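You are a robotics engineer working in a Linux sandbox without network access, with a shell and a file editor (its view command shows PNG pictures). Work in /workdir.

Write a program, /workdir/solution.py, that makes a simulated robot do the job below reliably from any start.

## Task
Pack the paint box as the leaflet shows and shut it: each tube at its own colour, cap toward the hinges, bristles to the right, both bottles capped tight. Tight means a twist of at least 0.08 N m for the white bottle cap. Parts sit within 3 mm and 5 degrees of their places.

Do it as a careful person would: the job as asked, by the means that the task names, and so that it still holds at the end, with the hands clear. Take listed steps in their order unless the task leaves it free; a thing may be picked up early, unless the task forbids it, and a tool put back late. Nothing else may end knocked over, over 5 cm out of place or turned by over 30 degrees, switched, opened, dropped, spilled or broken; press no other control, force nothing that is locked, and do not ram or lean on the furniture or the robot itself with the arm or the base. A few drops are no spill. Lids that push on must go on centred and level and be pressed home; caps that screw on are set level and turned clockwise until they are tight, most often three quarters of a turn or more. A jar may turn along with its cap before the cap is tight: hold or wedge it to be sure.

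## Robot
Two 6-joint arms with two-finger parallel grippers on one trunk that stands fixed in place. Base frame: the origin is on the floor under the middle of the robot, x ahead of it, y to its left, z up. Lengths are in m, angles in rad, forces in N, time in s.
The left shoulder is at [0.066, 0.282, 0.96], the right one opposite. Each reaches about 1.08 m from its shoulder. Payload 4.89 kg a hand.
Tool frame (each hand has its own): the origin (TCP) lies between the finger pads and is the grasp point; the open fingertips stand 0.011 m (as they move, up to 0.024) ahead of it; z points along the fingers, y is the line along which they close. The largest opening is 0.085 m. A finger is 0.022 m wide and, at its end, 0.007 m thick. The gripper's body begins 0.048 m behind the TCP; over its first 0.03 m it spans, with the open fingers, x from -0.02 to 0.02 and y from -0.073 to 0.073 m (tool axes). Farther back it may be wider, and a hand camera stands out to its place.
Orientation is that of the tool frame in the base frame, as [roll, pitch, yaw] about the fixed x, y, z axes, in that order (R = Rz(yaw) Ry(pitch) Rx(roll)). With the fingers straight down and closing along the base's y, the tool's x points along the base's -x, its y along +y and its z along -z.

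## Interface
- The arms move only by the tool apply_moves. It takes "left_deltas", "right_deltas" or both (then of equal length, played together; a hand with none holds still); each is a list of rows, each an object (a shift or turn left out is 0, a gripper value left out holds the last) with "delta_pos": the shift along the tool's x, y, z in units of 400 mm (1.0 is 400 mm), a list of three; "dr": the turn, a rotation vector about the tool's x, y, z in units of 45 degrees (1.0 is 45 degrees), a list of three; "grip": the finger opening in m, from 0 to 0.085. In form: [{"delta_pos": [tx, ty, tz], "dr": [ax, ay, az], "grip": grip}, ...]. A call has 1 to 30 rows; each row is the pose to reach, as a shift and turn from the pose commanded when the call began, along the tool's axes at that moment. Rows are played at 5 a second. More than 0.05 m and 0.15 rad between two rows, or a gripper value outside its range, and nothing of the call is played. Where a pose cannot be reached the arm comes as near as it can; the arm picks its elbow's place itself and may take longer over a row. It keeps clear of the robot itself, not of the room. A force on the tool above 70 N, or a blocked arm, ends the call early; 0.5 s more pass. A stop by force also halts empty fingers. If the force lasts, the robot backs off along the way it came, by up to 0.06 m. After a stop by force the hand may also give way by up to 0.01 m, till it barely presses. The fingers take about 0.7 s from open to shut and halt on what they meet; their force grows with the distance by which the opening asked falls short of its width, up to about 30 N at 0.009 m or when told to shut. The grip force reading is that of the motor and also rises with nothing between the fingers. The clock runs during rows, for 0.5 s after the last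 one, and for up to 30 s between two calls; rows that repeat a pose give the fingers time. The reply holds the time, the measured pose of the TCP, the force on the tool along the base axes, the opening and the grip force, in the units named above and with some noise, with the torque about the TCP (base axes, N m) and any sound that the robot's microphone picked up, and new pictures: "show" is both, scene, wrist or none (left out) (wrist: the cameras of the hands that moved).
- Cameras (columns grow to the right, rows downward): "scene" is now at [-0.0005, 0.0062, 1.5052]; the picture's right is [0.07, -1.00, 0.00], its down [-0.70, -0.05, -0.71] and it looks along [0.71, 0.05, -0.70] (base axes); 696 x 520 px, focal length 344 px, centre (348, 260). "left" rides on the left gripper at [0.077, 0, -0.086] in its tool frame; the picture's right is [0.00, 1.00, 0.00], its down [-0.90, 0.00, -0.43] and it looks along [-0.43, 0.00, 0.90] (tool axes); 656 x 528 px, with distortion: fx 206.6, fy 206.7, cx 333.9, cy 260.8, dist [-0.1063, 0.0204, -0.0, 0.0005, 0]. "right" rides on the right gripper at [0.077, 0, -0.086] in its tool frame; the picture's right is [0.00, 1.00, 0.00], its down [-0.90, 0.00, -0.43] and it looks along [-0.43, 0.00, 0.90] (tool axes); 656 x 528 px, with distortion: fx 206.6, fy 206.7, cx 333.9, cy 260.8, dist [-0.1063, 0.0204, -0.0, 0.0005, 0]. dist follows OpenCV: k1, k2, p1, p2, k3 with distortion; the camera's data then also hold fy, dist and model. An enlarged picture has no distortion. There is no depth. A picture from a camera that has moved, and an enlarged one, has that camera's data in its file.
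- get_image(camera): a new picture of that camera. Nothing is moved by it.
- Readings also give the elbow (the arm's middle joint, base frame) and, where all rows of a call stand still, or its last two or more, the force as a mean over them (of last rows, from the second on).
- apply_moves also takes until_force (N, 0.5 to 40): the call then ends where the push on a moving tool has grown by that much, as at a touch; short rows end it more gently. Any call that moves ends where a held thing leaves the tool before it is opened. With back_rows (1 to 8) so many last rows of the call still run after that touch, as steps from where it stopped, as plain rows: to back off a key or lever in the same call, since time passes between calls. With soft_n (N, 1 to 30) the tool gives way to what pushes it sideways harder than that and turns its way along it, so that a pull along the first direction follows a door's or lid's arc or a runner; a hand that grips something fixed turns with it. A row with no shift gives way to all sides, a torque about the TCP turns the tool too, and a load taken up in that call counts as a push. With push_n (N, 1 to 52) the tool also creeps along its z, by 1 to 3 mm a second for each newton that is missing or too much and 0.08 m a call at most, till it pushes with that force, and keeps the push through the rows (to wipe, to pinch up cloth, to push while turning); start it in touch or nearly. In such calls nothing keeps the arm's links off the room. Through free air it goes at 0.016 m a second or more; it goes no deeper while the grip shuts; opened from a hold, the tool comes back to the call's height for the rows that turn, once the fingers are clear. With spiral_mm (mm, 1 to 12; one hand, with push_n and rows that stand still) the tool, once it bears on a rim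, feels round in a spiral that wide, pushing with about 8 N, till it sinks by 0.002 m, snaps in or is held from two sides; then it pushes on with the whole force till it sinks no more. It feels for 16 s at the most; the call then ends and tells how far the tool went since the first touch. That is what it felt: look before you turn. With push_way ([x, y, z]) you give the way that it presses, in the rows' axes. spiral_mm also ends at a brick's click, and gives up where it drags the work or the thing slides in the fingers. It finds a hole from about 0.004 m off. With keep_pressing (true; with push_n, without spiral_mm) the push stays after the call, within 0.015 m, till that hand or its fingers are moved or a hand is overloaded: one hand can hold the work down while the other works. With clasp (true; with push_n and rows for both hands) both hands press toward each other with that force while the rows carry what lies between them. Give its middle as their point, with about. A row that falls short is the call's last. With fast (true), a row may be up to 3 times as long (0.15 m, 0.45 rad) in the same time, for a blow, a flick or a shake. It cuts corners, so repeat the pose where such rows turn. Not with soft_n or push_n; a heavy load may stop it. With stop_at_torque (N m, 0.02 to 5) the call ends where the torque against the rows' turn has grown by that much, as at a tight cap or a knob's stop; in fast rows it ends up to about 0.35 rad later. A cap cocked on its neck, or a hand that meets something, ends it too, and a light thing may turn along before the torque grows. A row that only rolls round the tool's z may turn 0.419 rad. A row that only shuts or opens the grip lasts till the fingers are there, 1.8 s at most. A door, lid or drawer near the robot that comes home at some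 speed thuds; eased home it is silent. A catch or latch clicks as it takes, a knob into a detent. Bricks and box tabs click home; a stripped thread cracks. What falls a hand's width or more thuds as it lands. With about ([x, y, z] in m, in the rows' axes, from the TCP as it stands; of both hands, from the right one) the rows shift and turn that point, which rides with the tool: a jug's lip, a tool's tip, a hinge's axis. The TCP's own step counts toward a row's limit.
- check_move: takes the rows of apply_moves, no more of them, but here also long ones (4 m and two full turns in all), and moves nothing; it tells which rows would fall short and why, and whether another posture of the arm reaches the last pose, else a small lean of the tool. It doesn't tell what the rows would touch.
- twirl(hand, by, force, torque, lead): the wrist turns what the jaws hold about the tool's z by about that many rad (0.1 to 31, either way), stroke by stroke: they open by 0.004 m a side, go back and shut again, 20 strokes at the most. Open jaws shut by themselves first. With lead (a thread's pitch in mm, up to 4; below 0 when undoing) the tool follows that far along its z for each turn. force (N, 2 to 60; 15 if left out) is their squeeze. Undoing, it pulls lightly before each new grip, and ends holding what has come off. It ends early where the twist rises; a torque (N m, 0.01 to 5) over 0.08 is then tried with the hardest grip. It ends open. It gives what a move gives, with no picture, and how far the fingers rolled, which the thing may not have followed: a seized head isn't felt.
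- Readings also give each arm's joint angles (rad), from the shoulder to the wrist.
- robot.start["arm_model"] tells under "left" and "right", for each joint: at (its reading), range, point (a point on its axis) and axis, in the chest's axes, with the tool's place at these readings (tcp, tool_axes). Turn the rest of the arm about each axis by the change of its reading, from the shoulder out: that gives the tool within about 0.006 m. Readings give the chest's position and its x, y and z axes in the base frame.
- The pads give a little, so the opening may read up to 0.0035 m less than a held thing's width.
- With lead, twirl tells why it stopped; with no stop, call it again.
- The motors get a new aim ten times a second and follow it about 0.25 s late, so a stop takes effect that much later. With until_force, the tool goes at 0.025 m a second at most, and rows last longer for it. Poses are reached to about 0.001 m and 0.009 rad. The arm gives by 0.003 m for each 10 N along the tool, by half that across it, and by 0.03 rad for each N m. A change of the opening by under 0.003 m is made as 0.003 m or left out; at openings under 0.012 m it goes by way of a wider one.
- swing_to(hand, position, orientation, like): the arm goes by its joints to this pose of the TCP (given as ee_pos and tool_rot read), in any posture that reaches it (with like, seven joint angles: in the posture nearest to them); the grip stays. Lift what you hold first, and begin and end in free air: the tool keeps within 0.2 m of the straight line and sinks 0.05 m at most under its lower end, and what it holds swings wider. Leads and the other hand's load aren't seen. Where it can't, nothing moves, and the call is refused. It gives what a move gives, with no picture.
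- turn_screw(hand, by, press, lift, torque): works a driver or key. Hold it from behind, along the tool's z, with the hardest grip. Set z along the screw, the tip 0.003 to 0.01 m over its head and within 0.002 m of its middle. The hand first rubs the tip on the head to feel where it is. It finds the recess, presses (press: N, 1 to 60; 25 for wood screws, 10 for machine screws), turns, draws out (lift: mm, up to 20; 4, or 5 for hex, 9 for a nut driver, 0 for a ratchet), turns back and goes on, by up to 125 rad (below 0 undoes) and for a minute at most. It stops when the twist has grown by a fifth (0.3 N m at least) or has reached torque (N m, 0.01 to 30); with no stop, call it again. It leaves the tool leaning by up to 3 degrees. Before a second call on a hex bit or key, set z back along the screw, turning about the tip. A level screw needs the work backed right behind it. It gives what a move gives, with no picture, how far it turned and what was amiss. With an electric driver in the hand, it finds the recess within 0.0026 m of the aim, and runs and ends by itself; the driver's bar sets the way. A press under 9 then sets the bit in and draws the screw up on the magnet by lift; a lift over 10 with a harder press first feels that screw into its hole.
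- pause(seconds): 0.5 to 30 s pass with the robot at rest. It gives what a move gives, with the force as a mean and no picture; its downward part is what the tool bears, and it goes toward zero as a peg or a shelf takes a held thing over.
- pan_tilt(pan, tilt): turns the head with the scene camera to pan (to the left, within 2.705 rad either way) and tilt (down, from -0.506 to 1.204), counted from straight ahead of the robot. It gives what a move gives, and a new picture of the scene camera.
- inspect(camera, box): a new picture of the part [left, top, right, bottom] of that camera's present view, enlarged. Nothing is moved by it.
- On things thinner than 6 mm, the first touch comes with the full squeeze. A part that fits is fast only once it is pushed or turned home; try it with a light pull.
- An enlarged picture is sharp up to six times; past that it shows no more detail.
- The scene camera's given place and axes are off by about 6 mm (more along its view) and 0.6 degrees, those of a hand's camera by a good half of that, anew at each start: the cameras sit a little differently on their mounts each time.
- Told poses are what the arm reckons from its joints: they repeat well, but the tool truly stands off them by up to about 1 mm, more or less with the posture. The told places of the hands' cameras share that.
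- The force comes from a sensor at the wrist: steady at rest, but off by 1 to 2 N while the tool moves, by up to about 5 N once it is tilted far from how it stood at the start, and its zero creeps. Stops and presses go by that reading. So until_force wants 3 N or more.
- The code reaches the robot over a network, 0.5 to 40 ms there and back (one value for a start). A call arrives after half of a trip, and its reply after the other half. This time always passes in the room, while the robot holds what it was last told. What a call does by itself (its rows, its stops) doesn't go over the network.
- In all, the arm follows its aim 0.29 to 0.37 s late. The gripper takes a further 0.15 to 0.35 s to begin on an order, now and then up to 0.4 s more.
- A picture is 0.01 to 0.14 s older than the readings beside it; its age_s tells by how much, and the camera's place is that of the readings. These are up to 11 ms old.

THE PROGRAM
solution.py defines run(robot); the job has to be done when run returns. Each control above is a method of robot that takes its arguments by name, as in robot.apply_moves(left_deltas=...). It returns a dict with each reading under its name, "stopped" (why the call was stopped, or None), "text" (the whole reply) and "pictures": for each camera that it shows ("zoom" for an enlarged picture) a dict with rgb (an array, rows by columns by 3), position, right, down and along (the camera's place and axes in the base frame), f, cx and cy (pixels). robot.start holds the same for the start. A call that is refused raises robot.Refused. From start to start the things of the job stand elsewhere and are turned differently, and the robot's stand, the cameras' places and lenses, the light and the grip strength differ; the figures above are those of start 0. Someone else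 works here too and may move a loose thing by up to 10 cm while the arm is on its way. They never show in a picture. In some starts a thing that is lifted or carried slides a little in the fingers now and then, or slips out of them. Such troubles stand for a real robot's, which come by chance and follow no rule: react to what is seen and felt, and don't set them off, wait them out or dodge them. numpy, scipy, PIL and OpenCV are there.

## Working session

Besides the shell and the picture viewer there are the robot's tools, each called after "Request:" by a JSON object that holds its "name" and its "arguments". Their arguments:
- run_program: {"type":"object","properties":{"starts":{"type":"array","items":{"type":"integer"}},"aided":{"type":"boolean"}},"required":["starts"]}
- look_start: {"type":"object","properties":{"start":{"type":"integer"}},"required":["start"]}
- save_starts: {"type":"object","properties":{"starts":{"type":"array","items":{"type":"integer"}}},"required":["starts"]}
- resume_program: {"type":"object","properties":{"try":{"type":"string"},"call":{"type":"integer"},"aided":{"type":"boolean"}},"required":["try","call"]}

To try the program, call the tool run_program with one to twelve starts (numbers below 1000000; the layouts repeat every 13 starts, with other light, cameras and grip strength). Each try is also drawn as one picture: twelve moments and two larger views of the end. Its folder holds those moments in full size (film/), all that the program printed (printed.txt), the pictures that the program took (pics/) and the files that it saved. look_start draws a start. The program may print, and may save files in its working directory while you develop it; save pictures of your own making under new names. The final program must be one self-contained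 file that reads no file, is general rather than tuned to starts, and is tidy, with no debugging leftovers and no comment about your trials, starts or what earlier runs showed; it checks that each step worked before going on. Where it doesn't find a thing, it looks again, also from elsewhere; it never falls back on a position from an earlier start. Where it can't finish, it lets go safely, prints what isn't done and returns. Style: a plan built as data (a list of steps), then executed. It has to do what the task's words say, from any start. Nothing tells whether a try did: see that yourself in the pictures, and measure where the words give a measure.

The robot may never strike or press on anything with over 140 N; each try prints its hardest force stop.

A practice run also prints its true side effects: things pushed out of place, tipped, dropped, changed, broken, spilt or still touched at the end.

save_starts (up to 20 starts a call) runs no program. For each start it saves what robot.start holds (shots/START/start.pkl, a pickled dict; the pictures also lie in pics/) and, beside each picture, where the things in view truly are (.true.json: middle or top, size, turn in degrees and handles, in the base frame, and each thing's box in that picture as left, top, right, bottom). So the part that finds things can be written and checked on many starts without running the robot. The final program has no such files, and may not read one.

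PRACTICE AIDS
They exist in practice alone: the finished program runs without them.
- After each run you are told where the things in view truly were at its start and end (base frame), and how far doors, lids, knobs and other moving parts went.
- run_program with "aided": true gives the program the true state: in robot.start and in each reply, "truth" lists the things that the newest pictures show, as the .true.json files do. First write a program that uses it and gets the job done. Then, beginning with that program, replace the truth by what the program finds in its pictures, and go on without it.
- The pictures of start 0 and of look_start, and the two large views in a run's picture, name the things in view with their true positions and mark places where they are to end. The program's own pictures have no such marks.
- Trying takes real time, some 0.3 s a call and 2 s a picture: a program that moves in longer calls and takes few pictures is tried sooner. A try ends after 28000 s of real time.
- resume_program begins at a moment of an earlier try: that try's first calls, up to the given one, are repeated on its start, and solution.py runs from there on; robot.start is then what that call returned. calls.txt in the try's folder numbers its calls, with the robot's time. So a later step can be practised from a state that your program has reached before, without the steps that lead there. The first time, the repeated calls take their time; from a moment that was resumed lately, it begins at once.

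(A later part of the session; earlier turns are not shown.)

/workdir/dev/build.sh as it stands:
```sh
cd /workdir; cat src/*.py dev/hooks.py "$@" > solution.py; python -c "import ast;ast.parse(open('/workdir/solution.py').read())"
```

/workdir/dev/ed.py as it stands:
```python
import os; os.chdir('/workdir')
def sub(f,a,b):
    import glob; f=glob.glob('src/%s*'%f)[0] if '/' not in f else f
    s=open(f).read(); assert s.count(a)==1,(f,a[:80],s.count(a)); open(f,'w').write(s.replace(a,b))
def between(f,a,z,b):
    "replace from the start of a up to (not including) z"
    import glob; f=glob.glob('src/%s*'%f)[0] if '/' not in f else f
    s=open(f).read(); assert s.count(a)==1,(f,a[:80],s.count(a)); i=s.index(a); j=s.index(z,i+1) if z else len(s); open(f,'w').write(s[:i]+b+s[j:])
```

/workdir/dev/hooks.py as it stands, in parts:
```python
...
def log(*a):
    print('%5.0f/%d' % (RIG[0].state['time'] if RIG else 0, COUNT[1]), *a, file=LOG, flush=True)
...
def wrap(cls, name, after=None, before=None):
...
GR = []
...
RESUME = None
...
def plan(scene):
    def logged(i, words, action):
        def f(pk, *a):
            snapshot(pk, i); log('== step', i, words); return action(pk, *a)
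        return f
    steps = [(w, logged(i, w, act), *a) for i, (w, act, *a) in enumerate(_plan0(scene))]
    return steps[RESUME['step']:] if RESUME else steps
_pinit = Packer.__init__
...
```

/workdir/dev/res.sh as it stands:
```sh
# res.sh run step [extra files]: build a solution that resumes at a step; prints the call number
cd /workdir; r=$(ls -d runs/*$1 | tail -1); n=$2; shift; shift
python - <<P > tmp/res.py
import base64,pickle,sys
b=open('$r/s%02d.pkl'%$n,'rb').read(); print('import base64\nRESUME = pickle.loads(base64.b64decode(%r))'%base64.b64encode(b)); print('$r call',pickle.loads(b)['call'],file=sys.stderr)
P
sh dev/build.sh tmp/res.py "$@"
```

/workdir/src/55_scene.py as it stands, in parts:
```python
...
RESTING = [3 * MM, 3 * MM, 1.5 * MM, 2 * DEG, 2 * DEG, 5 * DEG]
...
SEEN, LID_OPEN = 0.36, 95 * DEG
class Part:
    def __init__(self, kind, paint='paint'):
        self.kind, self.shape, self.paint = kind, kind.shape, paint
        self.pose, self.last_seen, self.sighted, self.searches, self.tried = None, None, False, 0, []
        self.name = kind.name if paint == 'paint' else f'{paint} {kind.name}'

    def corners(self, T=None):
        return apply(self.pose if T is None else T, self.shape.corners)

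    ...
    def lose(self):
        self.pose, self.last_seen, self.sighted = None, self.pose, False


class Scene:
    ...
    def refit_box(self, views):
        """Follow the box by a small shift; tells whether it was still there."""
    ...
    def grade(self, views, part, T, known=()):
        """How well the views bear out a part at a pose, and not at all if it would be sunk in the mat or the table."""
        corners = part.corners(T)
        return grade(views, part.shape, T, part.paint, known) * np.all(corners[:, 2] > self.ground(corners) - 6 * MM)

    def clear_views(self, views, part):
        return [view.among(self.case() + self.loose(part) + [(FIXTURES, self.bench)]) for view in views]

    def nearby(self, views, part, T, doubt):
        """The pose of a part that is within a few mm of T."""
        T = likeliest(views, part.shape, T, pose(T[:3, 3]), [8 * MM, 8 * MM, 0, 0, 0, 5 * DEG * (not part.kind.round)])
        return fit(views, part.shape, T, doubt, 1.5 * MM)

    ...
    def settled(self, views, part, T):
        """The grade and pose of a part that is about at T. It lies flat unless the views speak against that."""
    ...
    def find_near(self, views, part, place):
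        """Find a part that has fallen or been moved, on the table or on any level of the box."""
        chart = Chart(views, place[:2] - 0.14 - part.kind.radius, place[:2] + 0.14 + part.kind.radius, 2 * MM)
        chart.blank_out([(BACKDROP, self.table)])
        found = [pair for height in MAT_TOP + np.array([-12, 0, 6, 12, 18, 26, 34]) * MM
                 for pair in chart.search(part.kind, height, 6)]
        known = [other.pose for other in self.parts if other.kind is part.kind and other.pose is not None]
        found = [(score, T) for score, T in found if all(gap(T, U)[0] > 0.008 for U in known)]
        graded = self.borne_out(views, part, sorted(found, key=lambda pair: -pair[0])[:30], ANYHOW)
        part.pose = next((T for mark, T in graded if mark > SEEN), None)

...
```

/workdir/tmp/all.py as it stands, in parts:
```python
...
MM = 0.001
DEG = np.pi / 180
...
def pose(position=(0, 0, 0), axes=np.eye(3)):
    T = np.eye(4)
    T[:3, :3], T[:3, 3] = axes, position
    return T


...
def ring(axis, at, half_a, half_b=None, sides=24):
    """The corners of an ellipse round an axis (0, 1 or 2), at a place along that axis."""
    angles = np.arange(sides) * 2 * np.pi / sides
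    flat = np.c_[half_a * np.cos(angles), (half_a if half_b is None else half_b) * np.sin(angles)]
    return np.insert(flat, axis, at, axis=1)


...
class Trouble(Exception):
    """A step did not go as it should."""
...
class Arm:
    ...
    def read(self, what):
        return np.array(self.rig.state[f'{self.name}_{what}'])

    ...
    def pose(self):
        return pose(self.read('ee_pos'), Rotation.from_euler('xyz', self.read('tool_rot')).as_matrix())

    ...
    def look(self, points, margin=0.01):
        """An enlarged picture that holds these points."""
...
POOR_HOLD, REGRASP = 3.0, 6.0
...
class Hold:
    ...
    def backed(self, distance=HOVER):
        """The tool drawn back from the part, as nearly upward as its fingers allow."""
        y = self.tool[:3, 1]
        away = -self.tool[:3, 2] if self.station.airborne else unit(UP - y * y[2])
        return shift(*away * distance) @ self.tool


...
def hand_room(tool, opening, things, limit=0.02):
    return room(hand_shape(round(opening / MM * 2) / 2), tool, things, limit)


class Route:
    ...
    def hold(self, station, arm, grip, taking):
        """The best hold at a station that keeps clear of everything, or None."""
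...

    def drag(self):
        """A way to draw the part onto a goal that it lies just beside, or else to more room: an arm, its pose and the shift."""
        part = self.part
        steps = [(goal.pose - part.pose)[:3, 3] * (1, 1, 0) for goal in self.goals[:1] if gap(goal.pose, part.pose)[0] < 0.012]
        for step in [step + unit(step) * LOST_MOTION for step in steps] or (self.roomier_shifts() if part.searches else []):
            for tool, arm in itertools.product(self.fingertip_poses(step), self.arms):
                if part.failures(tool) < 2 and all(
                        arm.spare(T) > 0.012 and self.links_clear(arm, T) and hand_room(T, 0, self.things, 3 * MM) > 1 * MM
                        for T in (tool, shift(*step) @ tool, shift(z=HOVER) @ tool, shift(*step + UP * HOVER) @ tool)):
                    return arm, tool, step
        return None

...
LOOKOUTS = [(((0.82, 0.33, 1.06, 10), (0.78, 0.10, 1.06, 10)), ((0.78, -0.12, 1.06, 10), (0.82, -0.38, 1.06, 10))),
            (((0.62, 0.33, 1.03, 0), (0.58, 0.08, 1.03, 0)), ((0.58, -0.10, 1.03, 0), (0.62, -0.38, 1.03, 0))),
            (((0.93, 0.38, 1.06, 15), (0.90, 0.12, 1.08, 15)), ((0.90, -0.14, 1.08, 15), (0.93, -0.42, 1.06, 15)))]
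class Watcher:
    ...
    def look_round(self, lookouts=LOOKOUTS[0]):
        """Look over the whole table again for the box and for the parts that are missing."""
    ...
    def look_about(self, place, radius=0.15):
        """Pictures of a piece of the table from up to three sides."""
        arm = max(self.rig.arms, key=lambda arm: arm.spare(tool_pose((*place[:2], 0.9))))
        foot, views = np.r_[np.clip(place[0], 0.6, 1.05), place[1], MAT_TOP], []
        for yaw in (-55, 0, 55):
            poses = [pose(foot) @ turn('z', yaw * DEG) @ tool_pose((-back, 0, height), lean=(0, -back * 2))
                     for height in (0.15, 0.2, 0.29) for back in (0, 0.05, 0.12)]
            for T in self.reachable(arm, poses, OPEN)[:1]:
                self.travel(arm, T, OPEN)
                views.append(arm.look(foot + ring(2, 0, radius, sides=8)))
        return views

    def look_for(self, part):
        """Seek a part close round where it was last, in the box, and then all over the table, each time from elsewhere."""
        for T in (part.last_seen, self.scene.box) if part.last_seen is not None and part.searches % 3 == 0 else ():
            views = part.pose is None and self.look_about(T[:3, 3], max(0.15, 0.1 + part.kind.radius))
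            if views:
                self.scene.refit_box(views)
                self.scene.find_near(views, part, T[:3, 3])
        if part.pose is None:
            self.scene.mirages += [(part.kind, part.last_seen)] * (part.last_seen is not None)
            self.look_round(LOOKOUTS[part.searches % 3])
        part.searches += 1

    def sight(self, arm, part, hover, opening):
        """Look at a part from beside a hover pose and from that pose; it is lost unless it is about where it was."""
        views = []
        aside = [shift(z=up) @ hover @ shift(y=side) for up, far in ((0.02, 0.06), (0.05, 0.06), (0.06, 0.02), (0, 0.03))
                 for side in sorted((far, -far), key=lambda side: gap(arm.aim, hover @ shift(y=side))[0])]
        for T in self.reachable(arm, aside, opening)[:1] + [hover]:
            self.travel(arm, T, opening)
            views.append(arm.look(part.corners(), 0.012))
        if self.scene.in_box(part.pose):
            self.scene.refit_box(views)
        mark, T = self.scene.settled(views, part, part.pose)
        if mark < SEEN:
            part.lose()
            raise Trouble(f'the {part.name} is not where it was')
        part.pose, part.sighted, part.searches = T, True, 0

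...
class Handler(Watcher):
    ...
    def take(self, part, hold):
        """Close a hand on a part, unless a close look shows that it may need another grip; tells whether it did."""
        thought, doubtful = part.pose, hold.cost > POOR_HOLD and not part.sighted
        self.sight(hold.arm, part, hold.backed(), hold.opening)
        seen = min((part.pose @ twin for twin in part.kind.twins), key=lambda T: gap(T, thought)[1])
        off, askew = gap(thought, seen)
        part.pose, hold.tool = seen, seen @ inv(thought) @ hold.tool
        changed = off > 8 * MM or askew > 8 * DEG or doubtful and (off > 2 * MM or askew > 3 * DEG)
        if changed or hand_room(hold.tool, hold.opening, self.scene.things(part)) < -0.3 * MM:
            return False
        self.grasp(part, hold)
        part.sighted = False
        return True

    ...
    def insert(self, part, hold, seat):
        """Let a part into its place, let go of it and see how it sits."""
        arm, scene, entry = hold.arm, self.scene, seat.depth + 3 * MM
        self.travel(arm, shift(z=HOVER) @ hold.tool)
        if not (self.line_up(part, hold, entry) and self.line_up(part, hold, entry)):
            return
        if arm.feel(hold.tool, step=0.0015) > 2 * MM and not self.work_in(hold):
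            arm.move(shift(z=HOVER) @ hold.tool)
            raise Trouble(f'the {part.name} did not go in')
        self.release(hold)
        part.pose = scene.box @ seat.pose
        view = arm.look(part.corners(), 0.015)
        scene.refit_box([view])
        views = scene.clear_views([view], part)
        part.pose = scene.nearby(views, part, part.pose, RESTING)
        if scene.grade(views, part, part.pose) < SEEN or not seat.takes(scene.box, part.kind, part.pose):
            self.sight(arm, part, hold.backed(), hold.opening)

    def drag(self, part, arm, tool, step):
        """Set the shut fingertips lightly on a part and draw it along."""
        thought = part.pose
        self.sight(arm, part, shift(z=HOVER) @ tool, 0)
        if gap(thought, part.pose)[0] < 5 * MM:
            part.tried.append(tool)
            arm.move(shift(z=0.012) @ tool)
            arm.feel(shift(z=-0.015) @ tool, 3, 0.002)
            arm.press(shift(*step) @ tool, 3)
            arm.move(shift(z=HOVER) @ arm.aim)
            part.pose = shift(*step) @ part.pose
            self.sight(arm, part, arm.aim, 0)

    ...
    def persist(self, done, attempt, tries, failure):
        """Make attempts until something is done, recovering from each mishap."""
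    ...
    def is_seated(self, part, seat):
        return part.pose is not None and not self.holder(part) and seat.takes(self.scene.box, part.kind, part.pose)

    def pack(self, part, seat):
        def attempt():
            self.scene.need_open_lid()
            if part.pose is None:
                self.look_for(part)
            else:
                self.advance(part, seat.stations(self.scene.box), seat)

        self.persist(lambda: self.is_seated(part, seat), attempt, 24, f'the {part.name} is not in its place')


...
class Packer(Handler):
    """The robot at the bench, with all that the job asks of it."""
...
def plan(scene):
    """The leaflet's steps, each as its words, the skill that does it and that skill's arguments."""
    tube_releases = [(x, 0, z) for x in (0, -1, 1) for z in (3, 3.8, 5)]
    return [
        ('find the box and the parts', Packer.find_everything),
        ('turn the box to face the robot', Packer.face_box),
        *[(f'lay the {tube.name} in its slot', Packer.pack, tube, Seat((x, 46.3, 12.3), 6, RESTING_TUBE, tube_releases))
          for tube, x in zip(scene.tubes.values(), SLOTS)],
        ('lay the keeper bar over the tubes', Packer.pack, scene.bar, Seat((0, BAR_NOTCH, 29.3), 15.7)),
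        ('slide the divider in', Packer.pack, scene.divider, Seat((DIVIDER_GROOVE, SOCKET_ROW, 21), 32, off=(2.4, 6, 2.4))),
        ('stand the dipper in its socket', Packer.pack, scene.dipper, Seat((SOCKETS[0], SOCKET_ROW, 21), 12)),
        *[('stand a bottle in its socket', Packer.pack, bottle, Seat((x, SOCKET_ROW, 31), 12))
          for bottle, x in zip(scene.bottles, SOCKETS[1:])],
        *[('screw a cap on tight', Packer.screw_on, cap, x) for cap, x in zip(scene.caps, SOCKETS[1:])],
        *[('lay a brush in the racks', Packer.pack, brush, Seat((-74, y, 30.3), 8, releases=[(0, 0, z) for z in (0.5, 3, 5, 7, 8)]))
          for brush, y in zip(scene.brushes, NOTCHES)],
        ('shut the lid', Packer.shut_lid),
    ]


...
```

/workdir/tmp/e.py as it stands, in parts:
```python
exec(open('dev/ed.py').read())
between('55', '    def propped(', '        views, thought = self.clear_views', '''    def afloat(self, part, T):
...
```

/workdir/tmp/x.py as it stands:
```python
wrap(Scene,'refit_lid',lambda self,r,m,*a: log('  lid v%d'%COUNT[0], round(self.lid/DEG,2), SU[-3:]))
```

```bash
cd /workdir && cat > tmp/e1.py <<'EOF'
exec(open('dev/ed.py').read())
sub('55','''        part.pose = next((T for mark, T in graded if mark > SEEN), None)''','''        part.pose = next((self.settled(views, part, T)[1] for mark, T in graded if mark > SEEN), None)''')
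sub('55','''        self.pose, self.last_seen, self.sighted, self.searches, self.tried = None, None, False, 0, []''','''        self.pose = self.last_seen = self.seat = None
        self.sightings, self.searches, self.tried = 0, 0, []''')
sub('55','''        self.pose, self.last_seen, self.sighted = None, self.pose, False''','''        self.pose, self.last_seen, self.sightings = None, self.pose, 0''')
sub('70','''        part.pose, part.sighted, part.searches = T, True, 0''','''        part.pose, part.sightings, part.searches = T, part.sightings + 1, 0''')
sub('72','''        thought, doubtful = part.pose, hold.cost > POOR_HOLD and not part.sighted
''','''        thought = part.pose
        leeway = 2.5 if hold.cost > POOR_HOLD and not part.sightings else 8 if part.sightings < 3 else 20
''')
sub('72','''        changed = off > 8 * MM or askew > 8 * DEG or doubtful and (off > 2 * MM or askew > 3 * DEG)
        if changed or hand_room(''','''        if max(off / MM, askew / DEG) > leeway or hand_room(''')
sub('72','''        part.sighted = False
''','''        part.sightings = 0
''')
between('72','''        part.pose = scene.box @ seat.pose
        view = arm.look(part.corners(), 0.015)''','''    def drag(self''','''        part.pose = scene.box @ seat.pose
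        view = arm.look(part.corners(), 0.015)
        scene.refit_box([view])
        if not self.shows_seated([view], part):
            self.sight(arm, part, hold.backed(), hold.opening)

''')
sub('72','''    def pack(self, part, seat):
        def attempt():''','''    def shows_seated(self, views, part):
        """Whether pictures show a part in its seat."""
        scene = self.scene
        views = scene.clear_views(views, part)
        part.pose = scene.nearby(views, part, scene.box @ part.seat.pose, RESTING)
        return scene.grade(views, part, part.pose) > SEEN and self.is_seated(part, part.seat)

    def pack(self, part, seat):
        def attempt():''')
sub('72','''        self.persist(lambda: self.is_seated(part, seat), attempt, 24, f'the {part.name} is not in its place')''','''        part.seat = seat
        self.persist(lambda: self.is_seated(part, seat), attempt, 24, f'the {part.name} is not in its place')

    def check(self, parts):
        """Look into the box, look closer at the parts that seem to have shifted, and put back those that have."""
        scene, doubtful = self.scene, list(parts)

        def attempt():
            views = self.look_about(scene.box[:3, 3])
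            scene.refit_box(views)
            doubtful[:] = [part for part in doubtful if not self.shows_seated(views, part)]
            while doubtful:
                part = doubtful[0]
                views = self.look_about(part.pose[:3, 3], part.kind.radius)
                scene.refit_box(views)
                mark, part.pose = scene.settled(views, part, part.pose)
                if mark < SEEN:
                    part.lose()
                self.pack(part, part.seat)
                doubtful.remove(part)

        self.persist(lambda: not doubtful, attempt, 2, 'not all parts sit in their places')''')
sub('80','''        ('lay the keeper bar''','''        ('check the tubes', Packer.check, scene.tubes.values()),
        ('lay the keeper bar''')
sub('80','''        ('shut the lid',''','''        ('check what lies under the lid', Packer.check, [scene.bar, scene.divider, scene.dipper, *scene.brushes]),
        ('shut the lid',''')
EOF
python tmp/e1.py && cat >> dev/hooks.py <<'EOF'
wrap(Handler, 'shows_seated', lambda self, r, m, views, part: len(views) > 1 and log('  shows', part.name, r, GR[-1:]))
EOF
sh dev/build.sh; grep -n "RESTING_TUBE\|def grade\|def support" src/*.py | head; cat src/25_shapes.py | sed -n 1,167p
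```

```text
src/25_shapes.py:145:RESTING_TUBE = turn('x', 7.9 * DEG)
src/25_shapes.py:146:TUBE = Kind('tube', tube_shape(), [(RESTING_TUBE, 1)], HALF_TURNS[1:2], [
src/25_shapes.py:148:        (0, 25, 0), 21.5, depth, inv(RESTING_TUBE) @ turn('z', way * DEG), range(-50, 51, step), (0, -10, 10, -20, 20), cost)])
src/30_vision.py:272:def support(views, shape, T, known=()):
src/35_search.py:24:def grade(views, shape, T, paint='paint', known=()):
src/55_scene.py:165:    def grade(self, views, part, T, known=()):
src/80_plan.py:11:        *[(f'lay the {tube.name} in its slot', Packer.pack, tube, Seat((x, 46.3, 12.3), 6, RESTING_TUBE, tube_releases))


# ---------------------------------------------------------------------------------- the things

def bevelled(half, bevel, colour):
    """A block about the origin with its edges taken off."""
    return Solid([np.array(signs) * (np.array(half) - bevel * (np.arange(3) != axis))
                  for signs in itertools.product((-1, 1), repeat=3) for axis in range(3)], colour)


def wall(axis, colour, outer, inner, ends, sides=24):
    """A hollow cylinder, as staves."""
    rings = [ring(axis, at, radius, sides=sides) for at in ends for radius in (outer, inner)]
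    return [Solid([points[i + k - 1] for points in rings for k in (0, 1)], colour) for i in range(sides)]


SLOTS = -126.9 + 36.25 * np.arange(8)
BAR_NOTCH, DIVIDER_GROOVE, RACKS, NOTCHES = 13.2, 10.55, (-125, -68), (-28, -54, -80)
SOCKETS, SOCKET_ROW = (40.4, 83.7, 129.5), -54


def box_shape():
    """The box without its lid: x runs to its right, y toward its hinges, z up from its underside."""
    solids = [block((-160, 160), (-102, 102), (0, 6), 'walnut'), block((-153, 153), (-14, -2), (6, 24), 'any')]
    for side in (-1, 1):
        ends = (side * 146, side * 153)
        solids += [block((-160, 160), (side * 94, side * 102), (0, 38), 'walnut'),
                   block((side * 152.4, side * 160), (-102, 102), (0, 38), 'walnut'),
                   block(ends, (BAR_NOTCH - 14.5, BAR_NOTCH + 14.5), (18, 22.3), 'beech')]
        solids += [block(ends, (BAR_NOTCH + s * 6.5, BAR_NOTCH + s * 14.5), (18, 33), 'beech') for s in (-1, 1)]
        solids += [block((DIVIDER_GROOVE + side * 2.45, DIVIDER_GROOVE + side * 6.95), ys, (6, 30), 'beech')
                   for ys in ((-22, -14), (-94, -86))]
    solids += [block((x - 1.4, x + 1.4), (-2, 94), (6, 13.7), 'beech') for x in -145 + 36.25 * np.arange(9)]
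    teeth = np.r_[-14, [y + s * 5.3 for y in NOTCHES for s in (1, -1)], -94].reshape(-1, 2)
    for x in RACKS:
        solids += [block((x - 4, x + 4), ys, (6, top), 'beech')
                   for ys, top in [((-94, -14), 26)] + [(ys, 31) for ys in teeth]]
    webs = np.r_[17.5, [x + s * 16.6 for x in SOCKETS for s in (-1, 1)], 153].reshape(-1, 2)
    solids += [block(xs, (-94, -14), (6, 18), 'beech') for xs in webs]
    solids += [block((17.5, 153), (SOCKET_ROW + s * 16.6, SOCKET_ROW + s * 40), (6, 18), 'beech') for s in (-1, 1)]
    rim = ring(2, 0, 16.7)[:, :2]
    for a, b in zip(rim, np.roll(rim, 1, axis=0)):
        corners = a, b, a * 16.8 / np.abs(a).max(), b * 16.8 / np.abs(b).max()
        solids.append(Solid([(x + SOCKETS[0], y + SOCKET_ROW, z) for x, y in corners for z in (6, 18)], 'beech'))
    return Shape(solids)


def hinged(angle):
    """The lid's pose on the box."""
    return shift(0, 0.1043, 0.038) @ turn('x', -angle)


def lid_shape():
    """The lid with its tab, from the middle of its hinges."""
    solids = [block((-160, 160), (-206.3, -2.3), (28, 34), 'walnut'), block((-20, 20), (-220.3, -206.3), (12.7, 15.8), 'any')]
    solids += [block((-160, 160), ys, (0.3, 34), 'walnut') for ys in ((-206.3, -198.3), (-10.3, -2.3))]
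    return Shape(solids + [block(xs, (-206.3, -2.3), (0.3, 34), 'walnut') for xs in ((-160, -152), (152, 160))])


def tube_shape():
    """A paint tube, with its cap toward y."""
    def at(y):
        part = (y + 41) / 68.1
        return y, 14.6 - 4.6 * part, 0.6 + 9.4 * part

    return Shape([block((-14.6, 14.6), (-43.9, -41), (-0.6, 0.6), 'any'), lathe(1, 'paint', at(-41), at(-23.1)),
                  lathe(1, 'label', at(-23.1), at(-9.8)), lathe(1, 'paint', at(-9.8), at(27.1)),
                  lathe(1, 'any', (27.1, 10), (32.1, 4.1)), lathe(1, 'black', (32.1, 6.3), (42.8, 5.7))], 1.5 * MM)


def bottle_shape():
    body = [(i * half, j * half, z) for half, z in ((15, -25), (16, -24), (16, 8.2), (13.1, 12.8))
            for i in (-1, 1) for j in (-1, 1)]
    return Shape([Solid(body, 'amber'), lathe(2, 'amber', (12.8, 8.1), (22.7, 8.1), (25, 6.1)),
                  lathe(2, 'white', (24, 6.1), (25.05, 6.1)), block((-12.1, 12.1), (-16.05, 16.05), (-10.5, 2.5), 'label'),
                  block((-16.05, 16.05), (-12.1, 12.1), (-10.5, 2.5), 'label')], 1.5 * MM)


def brush_shape():
    """A brush, with its bristles toward x."""
    return Shape([lathe(0, 'black', (-72.5, 2.1), (-54.6, 4.3), (14, 4.3)), lathe(0, 'any', (14, 4.3), (56.8, 5.6, 2.1)),
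                  lathe(0, 'bristle', (56.8, 5.6, 2.1), (72.5, 6, 0.8))], 1.5 * MM)


def dipper_shape():
    rounding = [(-13 - 2 * np.cos(angle), 14 + 2 * np.sin(angle)) for angle in np.linspace(0, np.pi / 2, 5)]
    return Shape(wall(2, 'steel', 16, 14.6, (-13, 15)) + [lathe(2, 'steel', *rounding)], 1.5 * MM)


def cap_shape():
    return Shape(wall(2, 'white', 12.5, 9, (-7.1, 5)) + [lathe(2, 'white', (5, 12.5), (5.9, 12.5), (6.75, 12.15), (7.1, 11.3))], 1.5 * MM)


def bench_shape():
    """The mat with the divider's stand and the brushes' rest, from the middle of the mat's top."""
    solids = [block((-429, 429), (-159, 159), (-12, 0))]
    solids += [block((395 + side * 2.5, 395 + side * 11), (64.5, 104.5), (0, 10)) for side in (-1, 1)]
    solids += [block((x - 4, x + 4), (-137, -34), (0, 17)) for x in (255, 316)]
    return Shape(solids, spacing=5 * MM)


def table_shape():
    """The table, the wall beside it, the leaflet and the cloth, from where a mat would lie square on it."""
    return Shape([block((-610, 610), (-265, 520), (-40, -12)), block((-900, -622), (-900, 900), (-100, 900)),
                  block((-530, -155), (187, 365), (-12, 265)), block((-115, 145), (162, 465), (-12, 25))], spacing=5 * MM)


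class Kind:
    """A sort of thing: its shape, how it can lie on a table, and the turns that leave it the same.

    Each lie is an orientation with the number of like headings in a full turn (0 if it is round).
    """

    def __init__(self, name, shape, lies, twins=(), grips=()):
        self.name, self.shape, self.grips = name, shape, grips
        self.twins = [np.eye(4), *twins]
        self.lies = [(shift(z=-apply(T, shape.corners)[:, 2].min()) @ T, fold) for T, fold in lies]
        self.radius = np.linalg.norm(shape.corners, axis=1).max()
        self.round = lies[0][1] == 0
        self.axis = 2 if self.round else np.ptp(shape.corners, axis=0).argmax()


def from_the_side(width, length, depth, at=0):
    """Grips on a lying jar: across it, or by its two ends."""
    leans = range(-60, 61, 10)
    return [grip for way in (LEVEL, turn('z', np.pi)) for grip in
            pinch((0, 0, at), width, depth, ON_SIDE @ way, leans, cost=0.3)
            + pinch((0, 0, 0), length, depth, ON_SIDE @ ACROSS @ way, leans, cost=1)]


TABLE_TOP, MAT_TOP = 0.740, 0.752
TABLE_CORNERS = (0.48, -0.72), (1.16, 0.72)
LEVEL, ON_SIDE, OVERTURNED = np.eye(4), turn('y', 90 * DEG), turn('x', 180 * DEG)
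ROLLED, ACROSS = turn('x', 90 * DEG), turn('z', 90 * DEG)
HALF_TURNS = [turn(axis, np.pi) for axis in 'xyz']
SPINS = [turn('z', k * 30 * DEG) for k in range(1, 12)]

TABLE, BENCH, LID, STAND = table_shape(), bench_shape(), lid_shape(), shift(0.395, 0.0845, 0.015)
TOP, BACKDROP = Shape(TABLE.solids[:1], spacing=4 * MM), Shape(TABLE.solids[2:], spacing=1)
FIXTURES, REST = Shape(BENCH.solids[1:]), Shape(BENCH.solids[3:])
# A touch from behind would throw the lid shut, so the hands give it a wider berth there.
LID_BERTH = Shape([block((-160, 160), (-206.3, -2.3), (28, 44)), *LID.solids[1:]])
MAT = Kind('mat', Shape([block((-429, 429), (-159, 159), (-12, 0), 'mat')], 4 * MM), [(LEVEL, 2)])
BOX = Kind('box', box_shape(), [(LEVEL, 1)])
RESTING_TUBE = turn('x', 7.9 * DEG)
TUBE = Kind('tube', tube_shape(), [(RESTING_TUBE, 1)], HALF_TURNS[1:2], [
    grip for way in (90, -90) for depth, step, cost in ((4.5, 5, 0), (2, 10, 2)) for grip in pinch(
        (0, 25, 0), 21.5, depth, inv(RESTING_TUBE) @ turn('z', way * DEG), range(-50, 51, step), (0, -10, 10, -20, 20), cost)])
BAR_ROLLS = [side * roll for side in (-1, 1) for roll in (7, 14, 17, 20, 23, 26, 29)]
BAR = Kind('keeper bar', Shape([bevelled((151, 6, 7), 1.1, 'beech')]), [(LEVEL, 2), (ROLLED, 2)], HALF_TURNS, [
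    *[grip for x, cost in ((-32, 0), (32, 1), (-80, 2), (80, 2)) for frame, width in ((LEVEL, 12), (ROLLED, 14)) for depth in (4.5, 3, 1.5)
      for grip in pinch((x, 0, 0), width, depth, frame, range(-30, 31, 10), cost=cost + 1.5 - depth / 3)],
    *[grip for frame, width in ((LEVEL, 13), (ROLLED, 14.5)) for up in (0, 1, 2)
      for grip in pinch((-32, 0, 0), width, 2.5, frame @ shift(z=up * MM), (0,), BAR_ROLLS, 11 + up / 2)]])
DIVIDER = Kind('divider', Shape([bevelled((2, 39.5, 15), 0.8, 'beech')]), [(LEVEL, 2), (ON_SIDE, 2)], HALF_TURNS, [
    *pinch((0, 0, 6), 4, 6, ACROSS), *pinch((0, 24, 6), 4, 6, ACROSS, cost=1), *pinch((0, -24, 6), 4, 6, ACROSS, cost=1),
    *[grip for y in (-22, 22) for grip in pinch((0, y, 0), 30, 1.5, ON_SIDE @ ACROSS, (-10, 0, 10), cost=1)]])
DIPPER = Kind('dipper', dipper_shape(), [(LEVEL, 0), (OVERTURNED, 0), (ON_SIDE, 1)], SPINS, [
    *pinch((0, 0, 7), 32, 7), *pinch((0, 0, -7), 32, 7, OVERTURNED), *from_the_side(32, 30, 7)])
BOTTLE = Kind('bottle', bottle_shape(), [(LEVEL, 4), (ON_SIDE, 1)], SPINS[2::3], [
    *pinch((0, 0, 0), 32, 8), *from_the_side(32, 50, 7, at=-6),
    *[grip for way in (0, 45) for grip in pinch((0, 0, 19), 16.2, 4.5, turn('z', way * DEG), range(-40, 41, 10), cost=1.5)]])
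CAP = Kind('cap', cap_shape(), [(LEVEL, 0), (OVERTURNED, 0), (ON_SIDE, 1)], SPINS, [
    *pinch((0, 0, 0), 25, 5), *pinch((0, 0, 0), 25, 5, OVERTURNED), *from_the_side(25, 14.2, 5)])
BRUSH = Kind('brush', brush_shape(), [(LEVEL, 1)], HALF_TURNS[:1], [
    grip for way in (0, 180) for depth, cost in ((6, 0), (3, 0.7)) for grip in
    pinch((-16, 0, 0), 8.6, depth, turn('z', way * DEG), range(-50, 51, 10), (0, -12, 12, -24, 24), cost)])
```

```bash
cd /workdir && cat > tmp/e1.py <<'EOF'
exec(open('dev/ed.py').read())
between('72','''        scene, doubtful = self.scene, list(parts)''',None,'''        scene, unchecked = self.scene, list(parts)

        def attempt():
            views = self.look_about(scene.box[:3, 3])
            scene.refit_box(views)
            for part in [part for part in unchecked if not self.shows_seated(views, part)]:
                closer = self.look_about(part.pose[:3, 3], part.kind.radius)
                scene.refit_box(closer)
                mark, part.pose = scene.settled(closer, part, part.pose)
                if mark < SEEN:
                    part.lose()
            unchecked.clear()

        self.persist(lambda: not unchecked, attempt, 3, 'the inside of the box is not seen')
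        for part in parts:
            self.pack(part, part.seat)
''')
EOF
python tmp/e1.py; sh dev/build.sh; cat dev/lib.py | head -60; sed -n 1,282p src/30_vision.py
```

```text
import pickle,glob,sys,time,os,json
open('/workdir/tmp/all%d.py'%os.getpid(),'w').write(''.join(open(_f).read() for _f in sorted(glob.glob('/workdir/src/*.py')))); os.replace('/workdir/tmp/all%d.py'%os.getpid(),'/workdir/tmp/all.py'); exec(compile(open('/workdir/tmp/all.py').read(),'/workdir/tmp/all.py','exec'))
np.set_printoptions(precision=2,suppress=True,linewidth=200)
def loadv(f,mount=MOUNT):
    d=pickle.load(open(f,'rb')); tool=camera_pose(d)@inv(MOUNT)
    v=View(d,tool@mount,[(finger_screen(round(d.get('width',.085)/MM)),tool)]); v.tool=tool; v.truth=d.get('truth'); v.name=f; v.width=d.get('width',.085); return v
def draw(v,items,sc=1,col=(0,255,0)):
    im=cv2.resize(v.rgb[...,::-1],None,fx=sc,fy=sc,interpolation=cv2.INTER_CUBIC).copy()
    for shape,T in items:
        for p in outline(v,shape,T)[1]: cv2.circle(im,tuple(np.round((p+0.5)*sc-0.5).astype(int)),0 if sc<2 else 1,col,-1)
    return im[::-1,::-1]
def mont(ims,cols,sc,out='tmp/a.png'):
    ims=[cv2.resize(i,(int(656*sc),int(528*sc)),interpolation=cv2.INTER_AREA) for i in ims]
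    while len(ims)%cols: ims.append(ims[0]*0)
    cv2.imwrite(out,np.vstack([np.hstack(ims[i:i+cols]) for i in range(0,len(ims),cols)]))
def truth(s):
    t=[]
    for f in ('scene','left','right'):
        for a in json.load(open(f'/workdir/shots/{s%13}/pics/000_{f}.true.json'))['things']:
            if not any(a['centre']==b['centre'] for b in t): t.append(a)
    return t
def bench_of(t):
    d={a['name'].split()[1]:a for a in t}
    p,q=np.array(d['violet']['centre'][:2]),np.array(d['divider']['centre'][:2])
    R=turn('z',np.arctan2(*(q-p)[::-1])-np.arctan2(159,610)); return pose([*p,0.752])@R@shift(.215,.079)
def show(T): return np.r_[T[:3,3]*1000,Rotation.from_matrix(T[:3,:3]).as_euler('xyz',degrees=True)].round(2)
def last_run(s=None):
    return sorted(glob.glob('/workdir/runs/*_start%s'%('*' if s is None else s)))[-1]
@functools.lru_cache(None)
def greys(run):
    run=[r for r in sorted(glob.glob('/workdir/runs/*_start'+run.split('start')[1])) if os.path.exists(r+'/s00.pkl') and os.path.exists(r+'/v005.pkl')][-1]
    def one(n):
        d=pickle.load(open(f'{run}/v{n:03d}.pkl','rb')); d['rgb']=cv2.imdecode(d['jpg'],1); return View(d,np.eye(4))
    return dict(left=grey_of([one(1),one(2)]),right=grey_of([one(4),one(5)]))
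def loadd(run,n):
    d=pickle.load(open(f'{run}/v{n:03d}.pkl','rb')); d['rgb']=cv2.imdecode(d['jpg'],1)
    v=View(d,d['tool']@d['mount'],[(finger_screen(round(d['width']/MM)),d['tool'])]); v.tool=d['tool']; v.opening=round(d['width']/MM,1); v.d=d
    S=Scene(); q=d['scene']; S.bench,S.box,S.lid=q['bench'],q['box'],q['lid']; S.table=q.get('table',S.bench); S.table_seen=True; v.grey=d.get('grey'); v.grey=greys(run)[d['arm']] if v.grey is None else v.grey
    for p,T in zip(S.parts,q['poses']): p.pose=T
    if d['held'] is not None: S.parts[d['held']].pose=d['tool']@d['in_hand']
    return v,S
def dots(v,shape,T,sc=2,pad=25,gain=1.0):
    i,w=support(v,shape,T); im=cv2.resize(np.uint8(255*(v.rgb[...,::-1]/255)**gain),None,fx=sc,fy=sc,interpolation=cv2.INTER_CUBIC); P=(v.project(apply(T,shape.points[i]))+.5)*sc-.5
    for q,k in zip(P,w): cv2.circle(im,tuple(np.round(q).astype(int)),1,(0,255*k,255*(1-k)),-1)
    a=np.maximum(P.min(0)-pad,0).astype(int); b=(P.max(0)+pad).astype(int); return im[a[1]:b[1],a[0]:b[0]][::-1,::-1]
def row(ims,out='tmp/a.png'):
    H=max(i.shape[0] for i in ims); cv2.imwrite(out,np.hstack([cv2.copyMakeBorder(i,0,H-i.shape[0],0,4,0) for i in ims]))
def dv(T): s=six_of(T); return np.r_[s[:3]*1000,s[3:]/DEG].round(1)
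def camera_pose(picture):
    return pose(picture['position'], Rotation.from_matrix(np.stack([picture['right'], picture['down'], picture['along']], axis=1)).as_matrix())
def dots(v,shape,T,sc=2,pad=25,gain=1.0):
    i,px,_,_,w=match(v,shape,T,.6*MM); P=v.project(apply(T,shape.points[i])); w=w/(1+(np.linalg.norm(P-px,axis=1)/max(.9,.45*MM*v.f/gap(v.camera,T)[0]))**4)
    im=cv2.resize(np.uint8(255*(v.rgb[...,::-1]/255)**gain),None,fx=sc,fy=sc,interpolation=cv2.INTER_CUBIC); P=(P+.5)*sc-.5
    for q,k in zip(P,w): cv2.circle(im,tuple(np.round(q).astype(int)),1,(0,255*k,255*(1-k)),-1)
    a=np.maximum(P.min(0)-pad,0).astype(int); b=(P.max(0)+pad).astype(int); return im[a[1]:b[1],a[0]:b[0]][::-1,::-1]
class Dummy:
    def __init__(s,start): s.start=start
def snap(run,n):
    "an offline Packer from a snapshot"
    R=pickle.load(open(sorted(glob.glob('/workdir/runs/*'+run))[-1]+'/s%02d.pkl'%n,'rb'))


# ---------------------------------------------------------------------------------- pictures

def tints(rgb):
    """Colours as brightness, red over green and green over blue, all as logarithms."""
    return np.log(rgb.astype(np.float32) + 10) @ np.float32([[0.35, 1, 0], [0.45, -1, 1], [0.2, 0, -1]])


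def grey_of(views):
    """How a camera shows grey, told by its views of the table, on which little is less red or yellow than the mat."""
    seen = np.vstack([view.tints.reshape(-1, 3) for view in views])
    return np.float32([np.median(seen[:, 0]) + 0.14, *np.percentile(seen[:, 1:], 12, axis=0)])


class View:
    """An enlarged picture with its camera, that camera's grey, and what hides things in it."""

    def __init__(self, picture, camera, screens=(), grey=None):
        self.rgb, self.camera, self.screens, self.grey = picture['rgb'], camera, list(screens), grey
        self.f, self.centre = picture['f'], np.array([picture['cx'], picture['cy']]) - 0.5
        self.size = np.array(self.rgb.shape[1::-1])
        self.tints = tints(cv2.GaussianBlur(self.rgb, (0, 0), 0.8))
        self.tones = cv2.GaussianBlur(np.sqrt(self.rgb.astype(np.float32) + 4), (0, 0), 0.9)

    def project(self, points, camera=None):
        local = apply(inv(self.camera if camera is None else camera), points)
        return local[..., :2] / np.maximum(local[..., 2:], 1e-3) * self.f + self.centre

    def rays(self, pixels):
        flat = (np.asarray(pixels, float) - self.centre) / self.f
        return np.concatenate([flat, np.ones_like(flat[..., :1])], axis=-1) @ self.camera[:3, :3].T

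    def lift(self, pixels, height):
        """Where the rays through these pixels come down to a height."""
        rays = self.rays(pixels)
        return self.camera[:3, 3] + rays * (height - self.camera[2, 3]) / np.minimum(rays[..., 2:], -1e-3)

    def inside(self, pixels, border=3):
        return np.all((pixels > border) & (pixels < self.size - 1 - border), axis=-1)

    def among(self, things):
        """The same view, with these shapes as further screens."""
        view = copy.copy(self)
        view.screens = self.screens + list(things)
        return view

    def open_to(self, points):
        """Which points are in the picture and behind none of its screens."""
        free = self.inside(self.project(points))
        for shape, T in self.screens:
            if free.any():
                eye = apply(inv(T), self.camera[:3, 3])
                free[free] = shape.cast(eye, apply(inv(T), points[free]) - eye)[0] > 0.997
        return free

    def uncovered(self, things):
        """A mask of the picture that is 0 on and just round these shapes, and 1 elsewhere."""
        mask = np.ones(self.rgb.shape[:2], np.float32)
        for shape, T in things:
            for solid in shape.solids:
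                corners = np.clip(self.project(apply(T, solid.corners)), -9000, 9000)
                cv2.fillConvexPoly(mask, cv2.convexHull(np.int32(corners.round())), 0)
        return cv2.erode(mask, np.ones((5, 5)))


def sample(image, pixels):
    pixels = pixels.astype(np.float32)
    return cv2.remap(image, pixels[..., 0], pixels[..., 1], cv2.INTER_LINEAR, borderMode=cv2.BORDER_REPLICATE)


def outline(view, shape, T, most=1200):
    """The edge points of a shape that should show in a view: their indices, pixels, normals in the picture and worth.

    A crease is worth less than a silhouette, and nothing if it is too close to one to be told from it.
    """
    eye = apply(inv(T), view.camera[:3, 3])
    rays = shape.points - eye
    face_a, face_b = np.sum(rays * shape.side_a, axis=1) < 0, np.sum(rays * shape.side_b, axis=1) < 0
    index = np.flatnonzero((face_a != face_b) | (face_a & shape.crease))
    index = index[view.inside(view.project(apply(T, shape.points[index])))]
    index = index[::1 + len(index) // (3 * most)]
    if len(index) == 0:
        return index, np.zeros((0, 2)), np.zeros((0, 2)), np.zeros(0)
    rays, across = rays[index], unit(np.cross(rays[index], shape.tangents[index]))
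    length = np.linalg.norm(rays, axis=1)
    beside = [rays + across * step for size in (0.25 * MM, 3.5 * length[:, None] / view.f) for step in (size, -size)]
    reach, which, normal = (np.stack(np.split(found, 4)) for found in shape.cast(eye, np.vstack(beside)))
    depth = (np.minimum(reach[:2], 9) - 1) * length
    colours = np.array([solid.colour for solid in shape.solids] + ['nothing'])[which]
    crease = (colours[0] != colours[1]) | (np.sum(normal[0] * normal[1], axis=1) < 0.88)
    silhouette = np.abs(depth[0] - depth[1]) > 3 * MM
    keep = (depth.min(0) > -2.5 * MM) & (depth.max(0) > -0.6 * MM) & (silhouette | crease & (which.min(0) >= 0))
    if keep.any():
        keep[keep] = view.open_to(apply(T, shape.points[index[keep]]))
    index = index[keep]
    pixels = view.project(apply(T, shape.points[index]))
    along = unit(view.project(apply(T, shape.points[index] + shape.tangents[index] * MM)) - pixels)
    return index, pixels, along[:, ::-1] * (1, -1), np.where(silhouette, 1.0, 0.6)[keep]


def evened(shape, index, worth):
    """The worth of edge points, raised for those that run in a direction in which few do."""
    ways = np.abs(shape.tangents[index]).argmax(1)
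    return worth / np.sqrt(np.bincount(ways, worth)[ways])


def match(view, shape, T, reach):
    """Pair a shape's edge points with the nearest clear edges of a view, up to `reach` m away."""
    index, pixels, normals, worth = outline(view, shape, T)
    if len(index) == 0:
        return index, pixels, normals, worth, worth
    depth = apply(inv(view.camera) @ T, shape.points[index])[:, 2]
    span = max(2.5, reach * view.f / np.median(depth))
    steps = np.arange(-np.ceil(span) - 2, np.ceil(span) + 3)
    line = pixels[:, None] + steps[:, None] * normals[:, None]
    aside = normals[:, None, ::-1] * (1.5, -1.5)
    tones = (sample(view.tones, line) + sample(view.tones, line + aside) + sample(view.tones, line - aside)) / 3
    slope = np.linalg.norm(tones[:, 2:] - tones[:, :-2], axis=2) / 2
    peak = (slope[:, 1:-1] >= slope[:, :-2]) & (slope[:, 1:-1] > slope[:, 2:])
    merit = peak * np.sqrt(slope[:, 1:-1]) * np.exp(-0.7 * (steps[2:-2] / span) ** 2)
    best, rows = merit.argmax(1) + 1, np.arange(len(index))
    before, top, after = (slope[rows, best + k] for k in (-1, 0, 1))
    offset = steps[best + 1] + np.clip(0.5 * (before - after) / np.minimum(before - 2 * top + after, -1e-6), -1, 1)
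    strength = top ** 2 / (top ** 2 + 0.25 ** 2) * (merit.max(1) > 0)
    return index, pixels + offset[:, None] * normals, normals, worth, strength


def likeliest(views, shape, T, frame, spans, faint=1):
    """The pose near T at which a shape's outline meets the most edges, within spans along and about a frame's axes.

    An edge counts half where its squared contrast is `faint`.
    """
    lever = np.linalg.norm(apply(inv(frame) @ T, shape.corners), axis=1).max()
    steps = np.repeat([0.6 * MM, 0.8 * MM / lever], 3)
    counts = np.minimum(np.array(spans) // steps, 16 if np.count_nonzero(spans) > 2 else 90).astype(int)
    grid = np.array(list(itertools.product(*[np.linspace(-1, 1, 2 * count + 1) * (count > 0) for count in counts])))
    turns, shifts = Rotation.from_rotvec(grid[:, 3:] * spans[3:]).as_matrix(), grid[:, None, :3] * spans[:3]
    score = np.zeros(len(grid))
    for view in views:
        index, _, normals, worth = outline(view, shape, T)
        if len(index):
            worth, few = evened(shape, index, worth), slice(None, None, 1 + len(index) // 160)
            points = apply(inv(frame) @ T, shape.points[index[few]])
            across = normals[few] * max(1.0, 0.4 * MM * view.f / gap(view.camera, T)[0])
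            for rows in np.array_split(np.arange(len(grid)), 1 + len(grid) // 500):
                pixels = view.project(points @ turns[rows].transpose(0, 2, 1) + shifts[rows], inv(frame) @ view.camera)
                rise = sample(view.tones, pixels + across) - sample(view.tones, pixels - across)
                rise = np.einsum('ijk,ijk->ij', rise, rise)
                score[rows] += rise / (rise + faint) @ worth[few]
    best = np.argmax(score * (1 - 0.06 * np.sum(grid ** 2, axis=1)) - 1e-9 * np.abs(grid).sum(1))
    return frame @ nudge(grid[best] * spans) @ inv(frame) @ T


def sight_planes(view, shape, T, reach):
    """A shape's edge points, the planes through the camera and the edges seen near them, and their weights."""
    index, pixels, normals, worth, strength = match(view, shape, T, reach)
    planes = unit(np.c_[normals, -np.sum(normals * (pixels - view.centre), axis=1) / view.f])
    return shape.points[index], planes, worth * strength


def robust_step(slopes, misses, weights, reach, x, doubt):
    """One Gauss-Newton step that pays little heed to edges far off, with x held to zero within its doubt."""
    weights = weights / (1 + (misses / (0.5 * reach)) ** 2) ** 2 / (0.6 * MM) ** 2
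    stiffness = slopes.T @ (slopes * weights[:, None]) + np.diag(np.square(doubt, dtype=float) ** -1)
    return x - np.linalg.solve(stiffness, slopes.T @ (misses * weights) + x / np.square(doubt))


def fit(views, shape, T, doubt, reach, axes=np.eye(3)):
    """The pose near T at which a shape's outline lies on the views' edges.

    doubt tells how far T may be off along and about the given axes; edges are first sought within reach.
    """
    anchor = pose(T[:3, 3], axes)
    local, x = inv(anchor) @ T, np.zeros(6)
    for reach in np.geomspace(reach, 0.6 * MM, 2 + int(np.log(reach / (0.6 * MM)) / 0.45)):
        points, planes, levels, weights = [], [], [], []
        for view in views:
            seen, normals, weight = sight_planes(view, shape, anchor @ nudge(x) @ local, reach)
            camera = inv(anchor) @ view.camera
            points.append(apply(local, seen))
            planes.append(normals @ camera[:3, :3].T)
            levels.append(planes[-1] @ camera[:3, 3])
            weights.append(weight)
        points, planes, levels, weights = map(np.concatenate, (points, planes, levels, weights))
        for _ in range(4):
            moved = apply(nudge(x), points)
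            slopes = np.c_[planes, np.cross(moved - x[:3], planes)]
            x = robust_step(slopes, np.sum(moved * planes, axis=1) - levels, weights, reach, x, doubt)
    return anchor @ nudge(x) @ local


BOX_SPANS = [20 * MM, 20 * MM, 0, 0, 0, 2.5 * DEG]


def calibrate(views, pads, box):
    """Where a camera sits on its hand, from its views of the box and one of the finger pads."""
    fingers = pad_shape(pads.opening)
    sights = [(view, BOX.shape, 0.1, 0.01) for view in views] + [(pads, fingers, 1.0, 0.0015)]
    doubt = np.r_[0.02, 0.02, 0.001, 0.001, 0.001, 0.1, 0.004, 0.004, 0.007, 0.007, 0.007, 0.007]

    def placed(view, x):
        return view.tool if view is pads else box @ nudge(x[:6])

    def misses(x):
        return np.concatenate([np.sum(apply(inv(view.tool @ MOUNT @ nudge(x[6:])) @ placed(view, x), points) * planes, axis=1)
                               for view, points, planes, _ in pairs])

    offsets = np.mgrid[-4:5:4, -4:5:4, -12:13:4].reshape(3, -1).T * MM @ MOUNT[:3, :3].T
    trials = [fit([pads], fingers, pads.tool @ shift(*offset), [0.005] * 3 + [1e-5] * 3, 2.5 * MM) for offset in offsets]
    seeming = max(trials, key=lambda T: support([pads], fingers, T))
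    x = np.r_[np.zeros(6), six_of(inv(MOUNT) @ inv(seeming) @ pads.camera)]
    for view in views:
        view.camera = view.tool @ MOUNT @ nudge(x[6:])
    box = likeliest(views, BOX.shape, box, box, BOX_SPANS)
    for reach in np.array([5, 4, 3, 2.5, 2, 1.5, 1, 0.7, 0.6]) * MM:
        pairs = []
        for view, shape, worth, farthest in sights:
            view.camera = view.tool @ MOUNT @ nudge(x[6:])
            points, planes, weights = sight_planes(view, shape, placed(view, x), min(reach, farthest))
            pairs.append((view, points, planes, weights * worth))
        for _ in range(3):
            now = misses(x)
            slopes = np.stack([(misses(x + 1e-6 * way) - now) / 1e-6 for way in np.eye(12)], axis=1)
            x = robust_step(slopes, now, np.concatenate([pair[3] for pair in pairs]), reach, x, doubt)
    return MOUNT @ nudge(x[6:])


def surface_tints(view, shape, T, most=400):
    """The colours that a view shows on a shape's faces, with the names of the colours due there."""
    pixels = view.project(apply(T, shape.corners))
    low, high = np.maximum(pixels.min(0), 0), np.minimum(pixels.max(0), view.size)
    if np.any(high <= low):
        return np.zeros((0, 3)), np.zeros(0, str)
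    step = max(1.0, np.sqrt(np.prod(high - low) / (4 * most)))
    pixels = np.mgrid[low[0]:high[0]:step, low[1]:high[1]:step].reshape(2, -1).T
    eye, rays = view.camera[:3, 3], view.rays(pixels)
    reach, which, normal = shape.cast(apply(inv(T), eye), rays @ T[:3, :3])
    keep = (which >= 0) & (np.sum(normal * unit(rays @ T[:3, :3]), axis=1) < -0.35)
    keep[keep] = view.open_to(eye + rays[keep] * reach[keep, None])
    columns, rows = pixels[keep].round().astype(int).T
    names = np.array([solid.colour for solid in shape.solids])[which[keep]]
    outward = np.sum(normal[keep] * apply(inv(T), eye + rays[keep] * reach[keep, None]), axis=1) > 0
    return view.tints[rows, columns] - view.grey, np.where((names == 'steel') & outward, 'mirror', names)


def edges_borne(views, shape, T, known=()):
    """The worth of each edge point that a shape should show at a pose, and from 0 to 1 how well the views show it.

    Points that fall on the outlines of known things tell nothing, and are left out.
    """
    borne = []
    for view, others in itertools.zip_longest(views, known):
        index, pixels, normals, worth, strength = match(view, shape, T, 0.6 * MM)
        points = apply(T, shape.points[index])
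        miss, scale = np.linalg.norm(view.project(points) - pixels, axis=1), view.f / gap(view.camera, T)[0]
        strength = strength / (1 + (miss / max(0.9, 0.45 * MM * scale)) ** 4)
        telling = np.ones(len(index), bool)
        if others is not None:
            apart = (view.project(points)[:, None] - others[0]) / scale
            telling = ~np.any((np.abs(normals @ others[1].T) > 0.9) & (np.linalg.norm(apart, axis=2) < 3.5 * MM)
                              & (np.abs(np.sum(apart * others[1], axis=2)) < 1.5 * MM), axis=1)
        borne.append((index[telling], worth[telling], strength[telling]))
    return map(np.concatenate, zip(*borne))


def outlines(view, things):
    """The pixels and normals of the edges that these things should show in a view."""
    return [np.vstack(column) for column in zip(*[outline(view, shape, T)[1:3] for shape, T in things])]


def support(views, shape, T, known=()):
    """From 0 to 1, how well the views show a shape's edges at a pose."""
    index, worth, strength = edges_borne(views, shape, T, known)
    worth = evened(shape, index, worth) if len(index) else worth
    return worth @ strength / (worth.sum() + 1.5)


def explained(views, shape, T):
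    """How many of the views' edges a shape explains at a pose, bold ones twice, less a fine for those that are not there."""
    _, worth, strength = edges_borne(views, shape, T)
    return worth @ (strength + strength / (6 - 5 * strength) - 0.6)
```

```bash
cd /workdir && cat > tmp/e1.py <<'EOF'
exec(open('dev/ed.py').read())
between('70','''        for T in (part.last_seen, self.scene.box) if''','''    def sight(''','''        lookouts, close = LOOKOUTS[part.searches % 3], part.last_seen is not None and part.searches % 3 == 0
        part.searches += 1
        for T in (part.last_seen, self.scene.box) if close else ():
            if part.pose is None:
                views = self.look_about(T[:3, 3], max(0.15, 0.1 + part.kind.radius))
                self.scene.refit_box(views)
                self.scene.find_near(views, part, T[:3, 3])
        if part.pose is None:
            self.scene.mirages += [(part.kind, part.last_seen)] * (part.last_seen is not None)
            self.look_round(lookouts)

''')
sub('70','''                views.append(arm.look(foot + ring(2, 0, radius, sides=8)))
''','''                views.append(arm.look(foot + ring(2, 0, radius, sides=8)))
        if not views:
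            raise Trouble('there is no place to look from')
''')
sub('dev/hooks.py','''    return steps[RESUME['step']:] if RESUME else steps''','''    for w, act, *a in steps:
        if len(a) == 2 and isinstance(a[1], Seat): a[0].seat = a[1]
    return steps[RESUME['step']:RESUME.get('stop')] if RESUME else steps''')
EOF
python tmp/e1.py; echo "RESUME['stop']=11" > tmp/x.py; sh dev/res.sh 039_start53 10 tmp/x.py
```

```text
runs/039_start53 call 261
```

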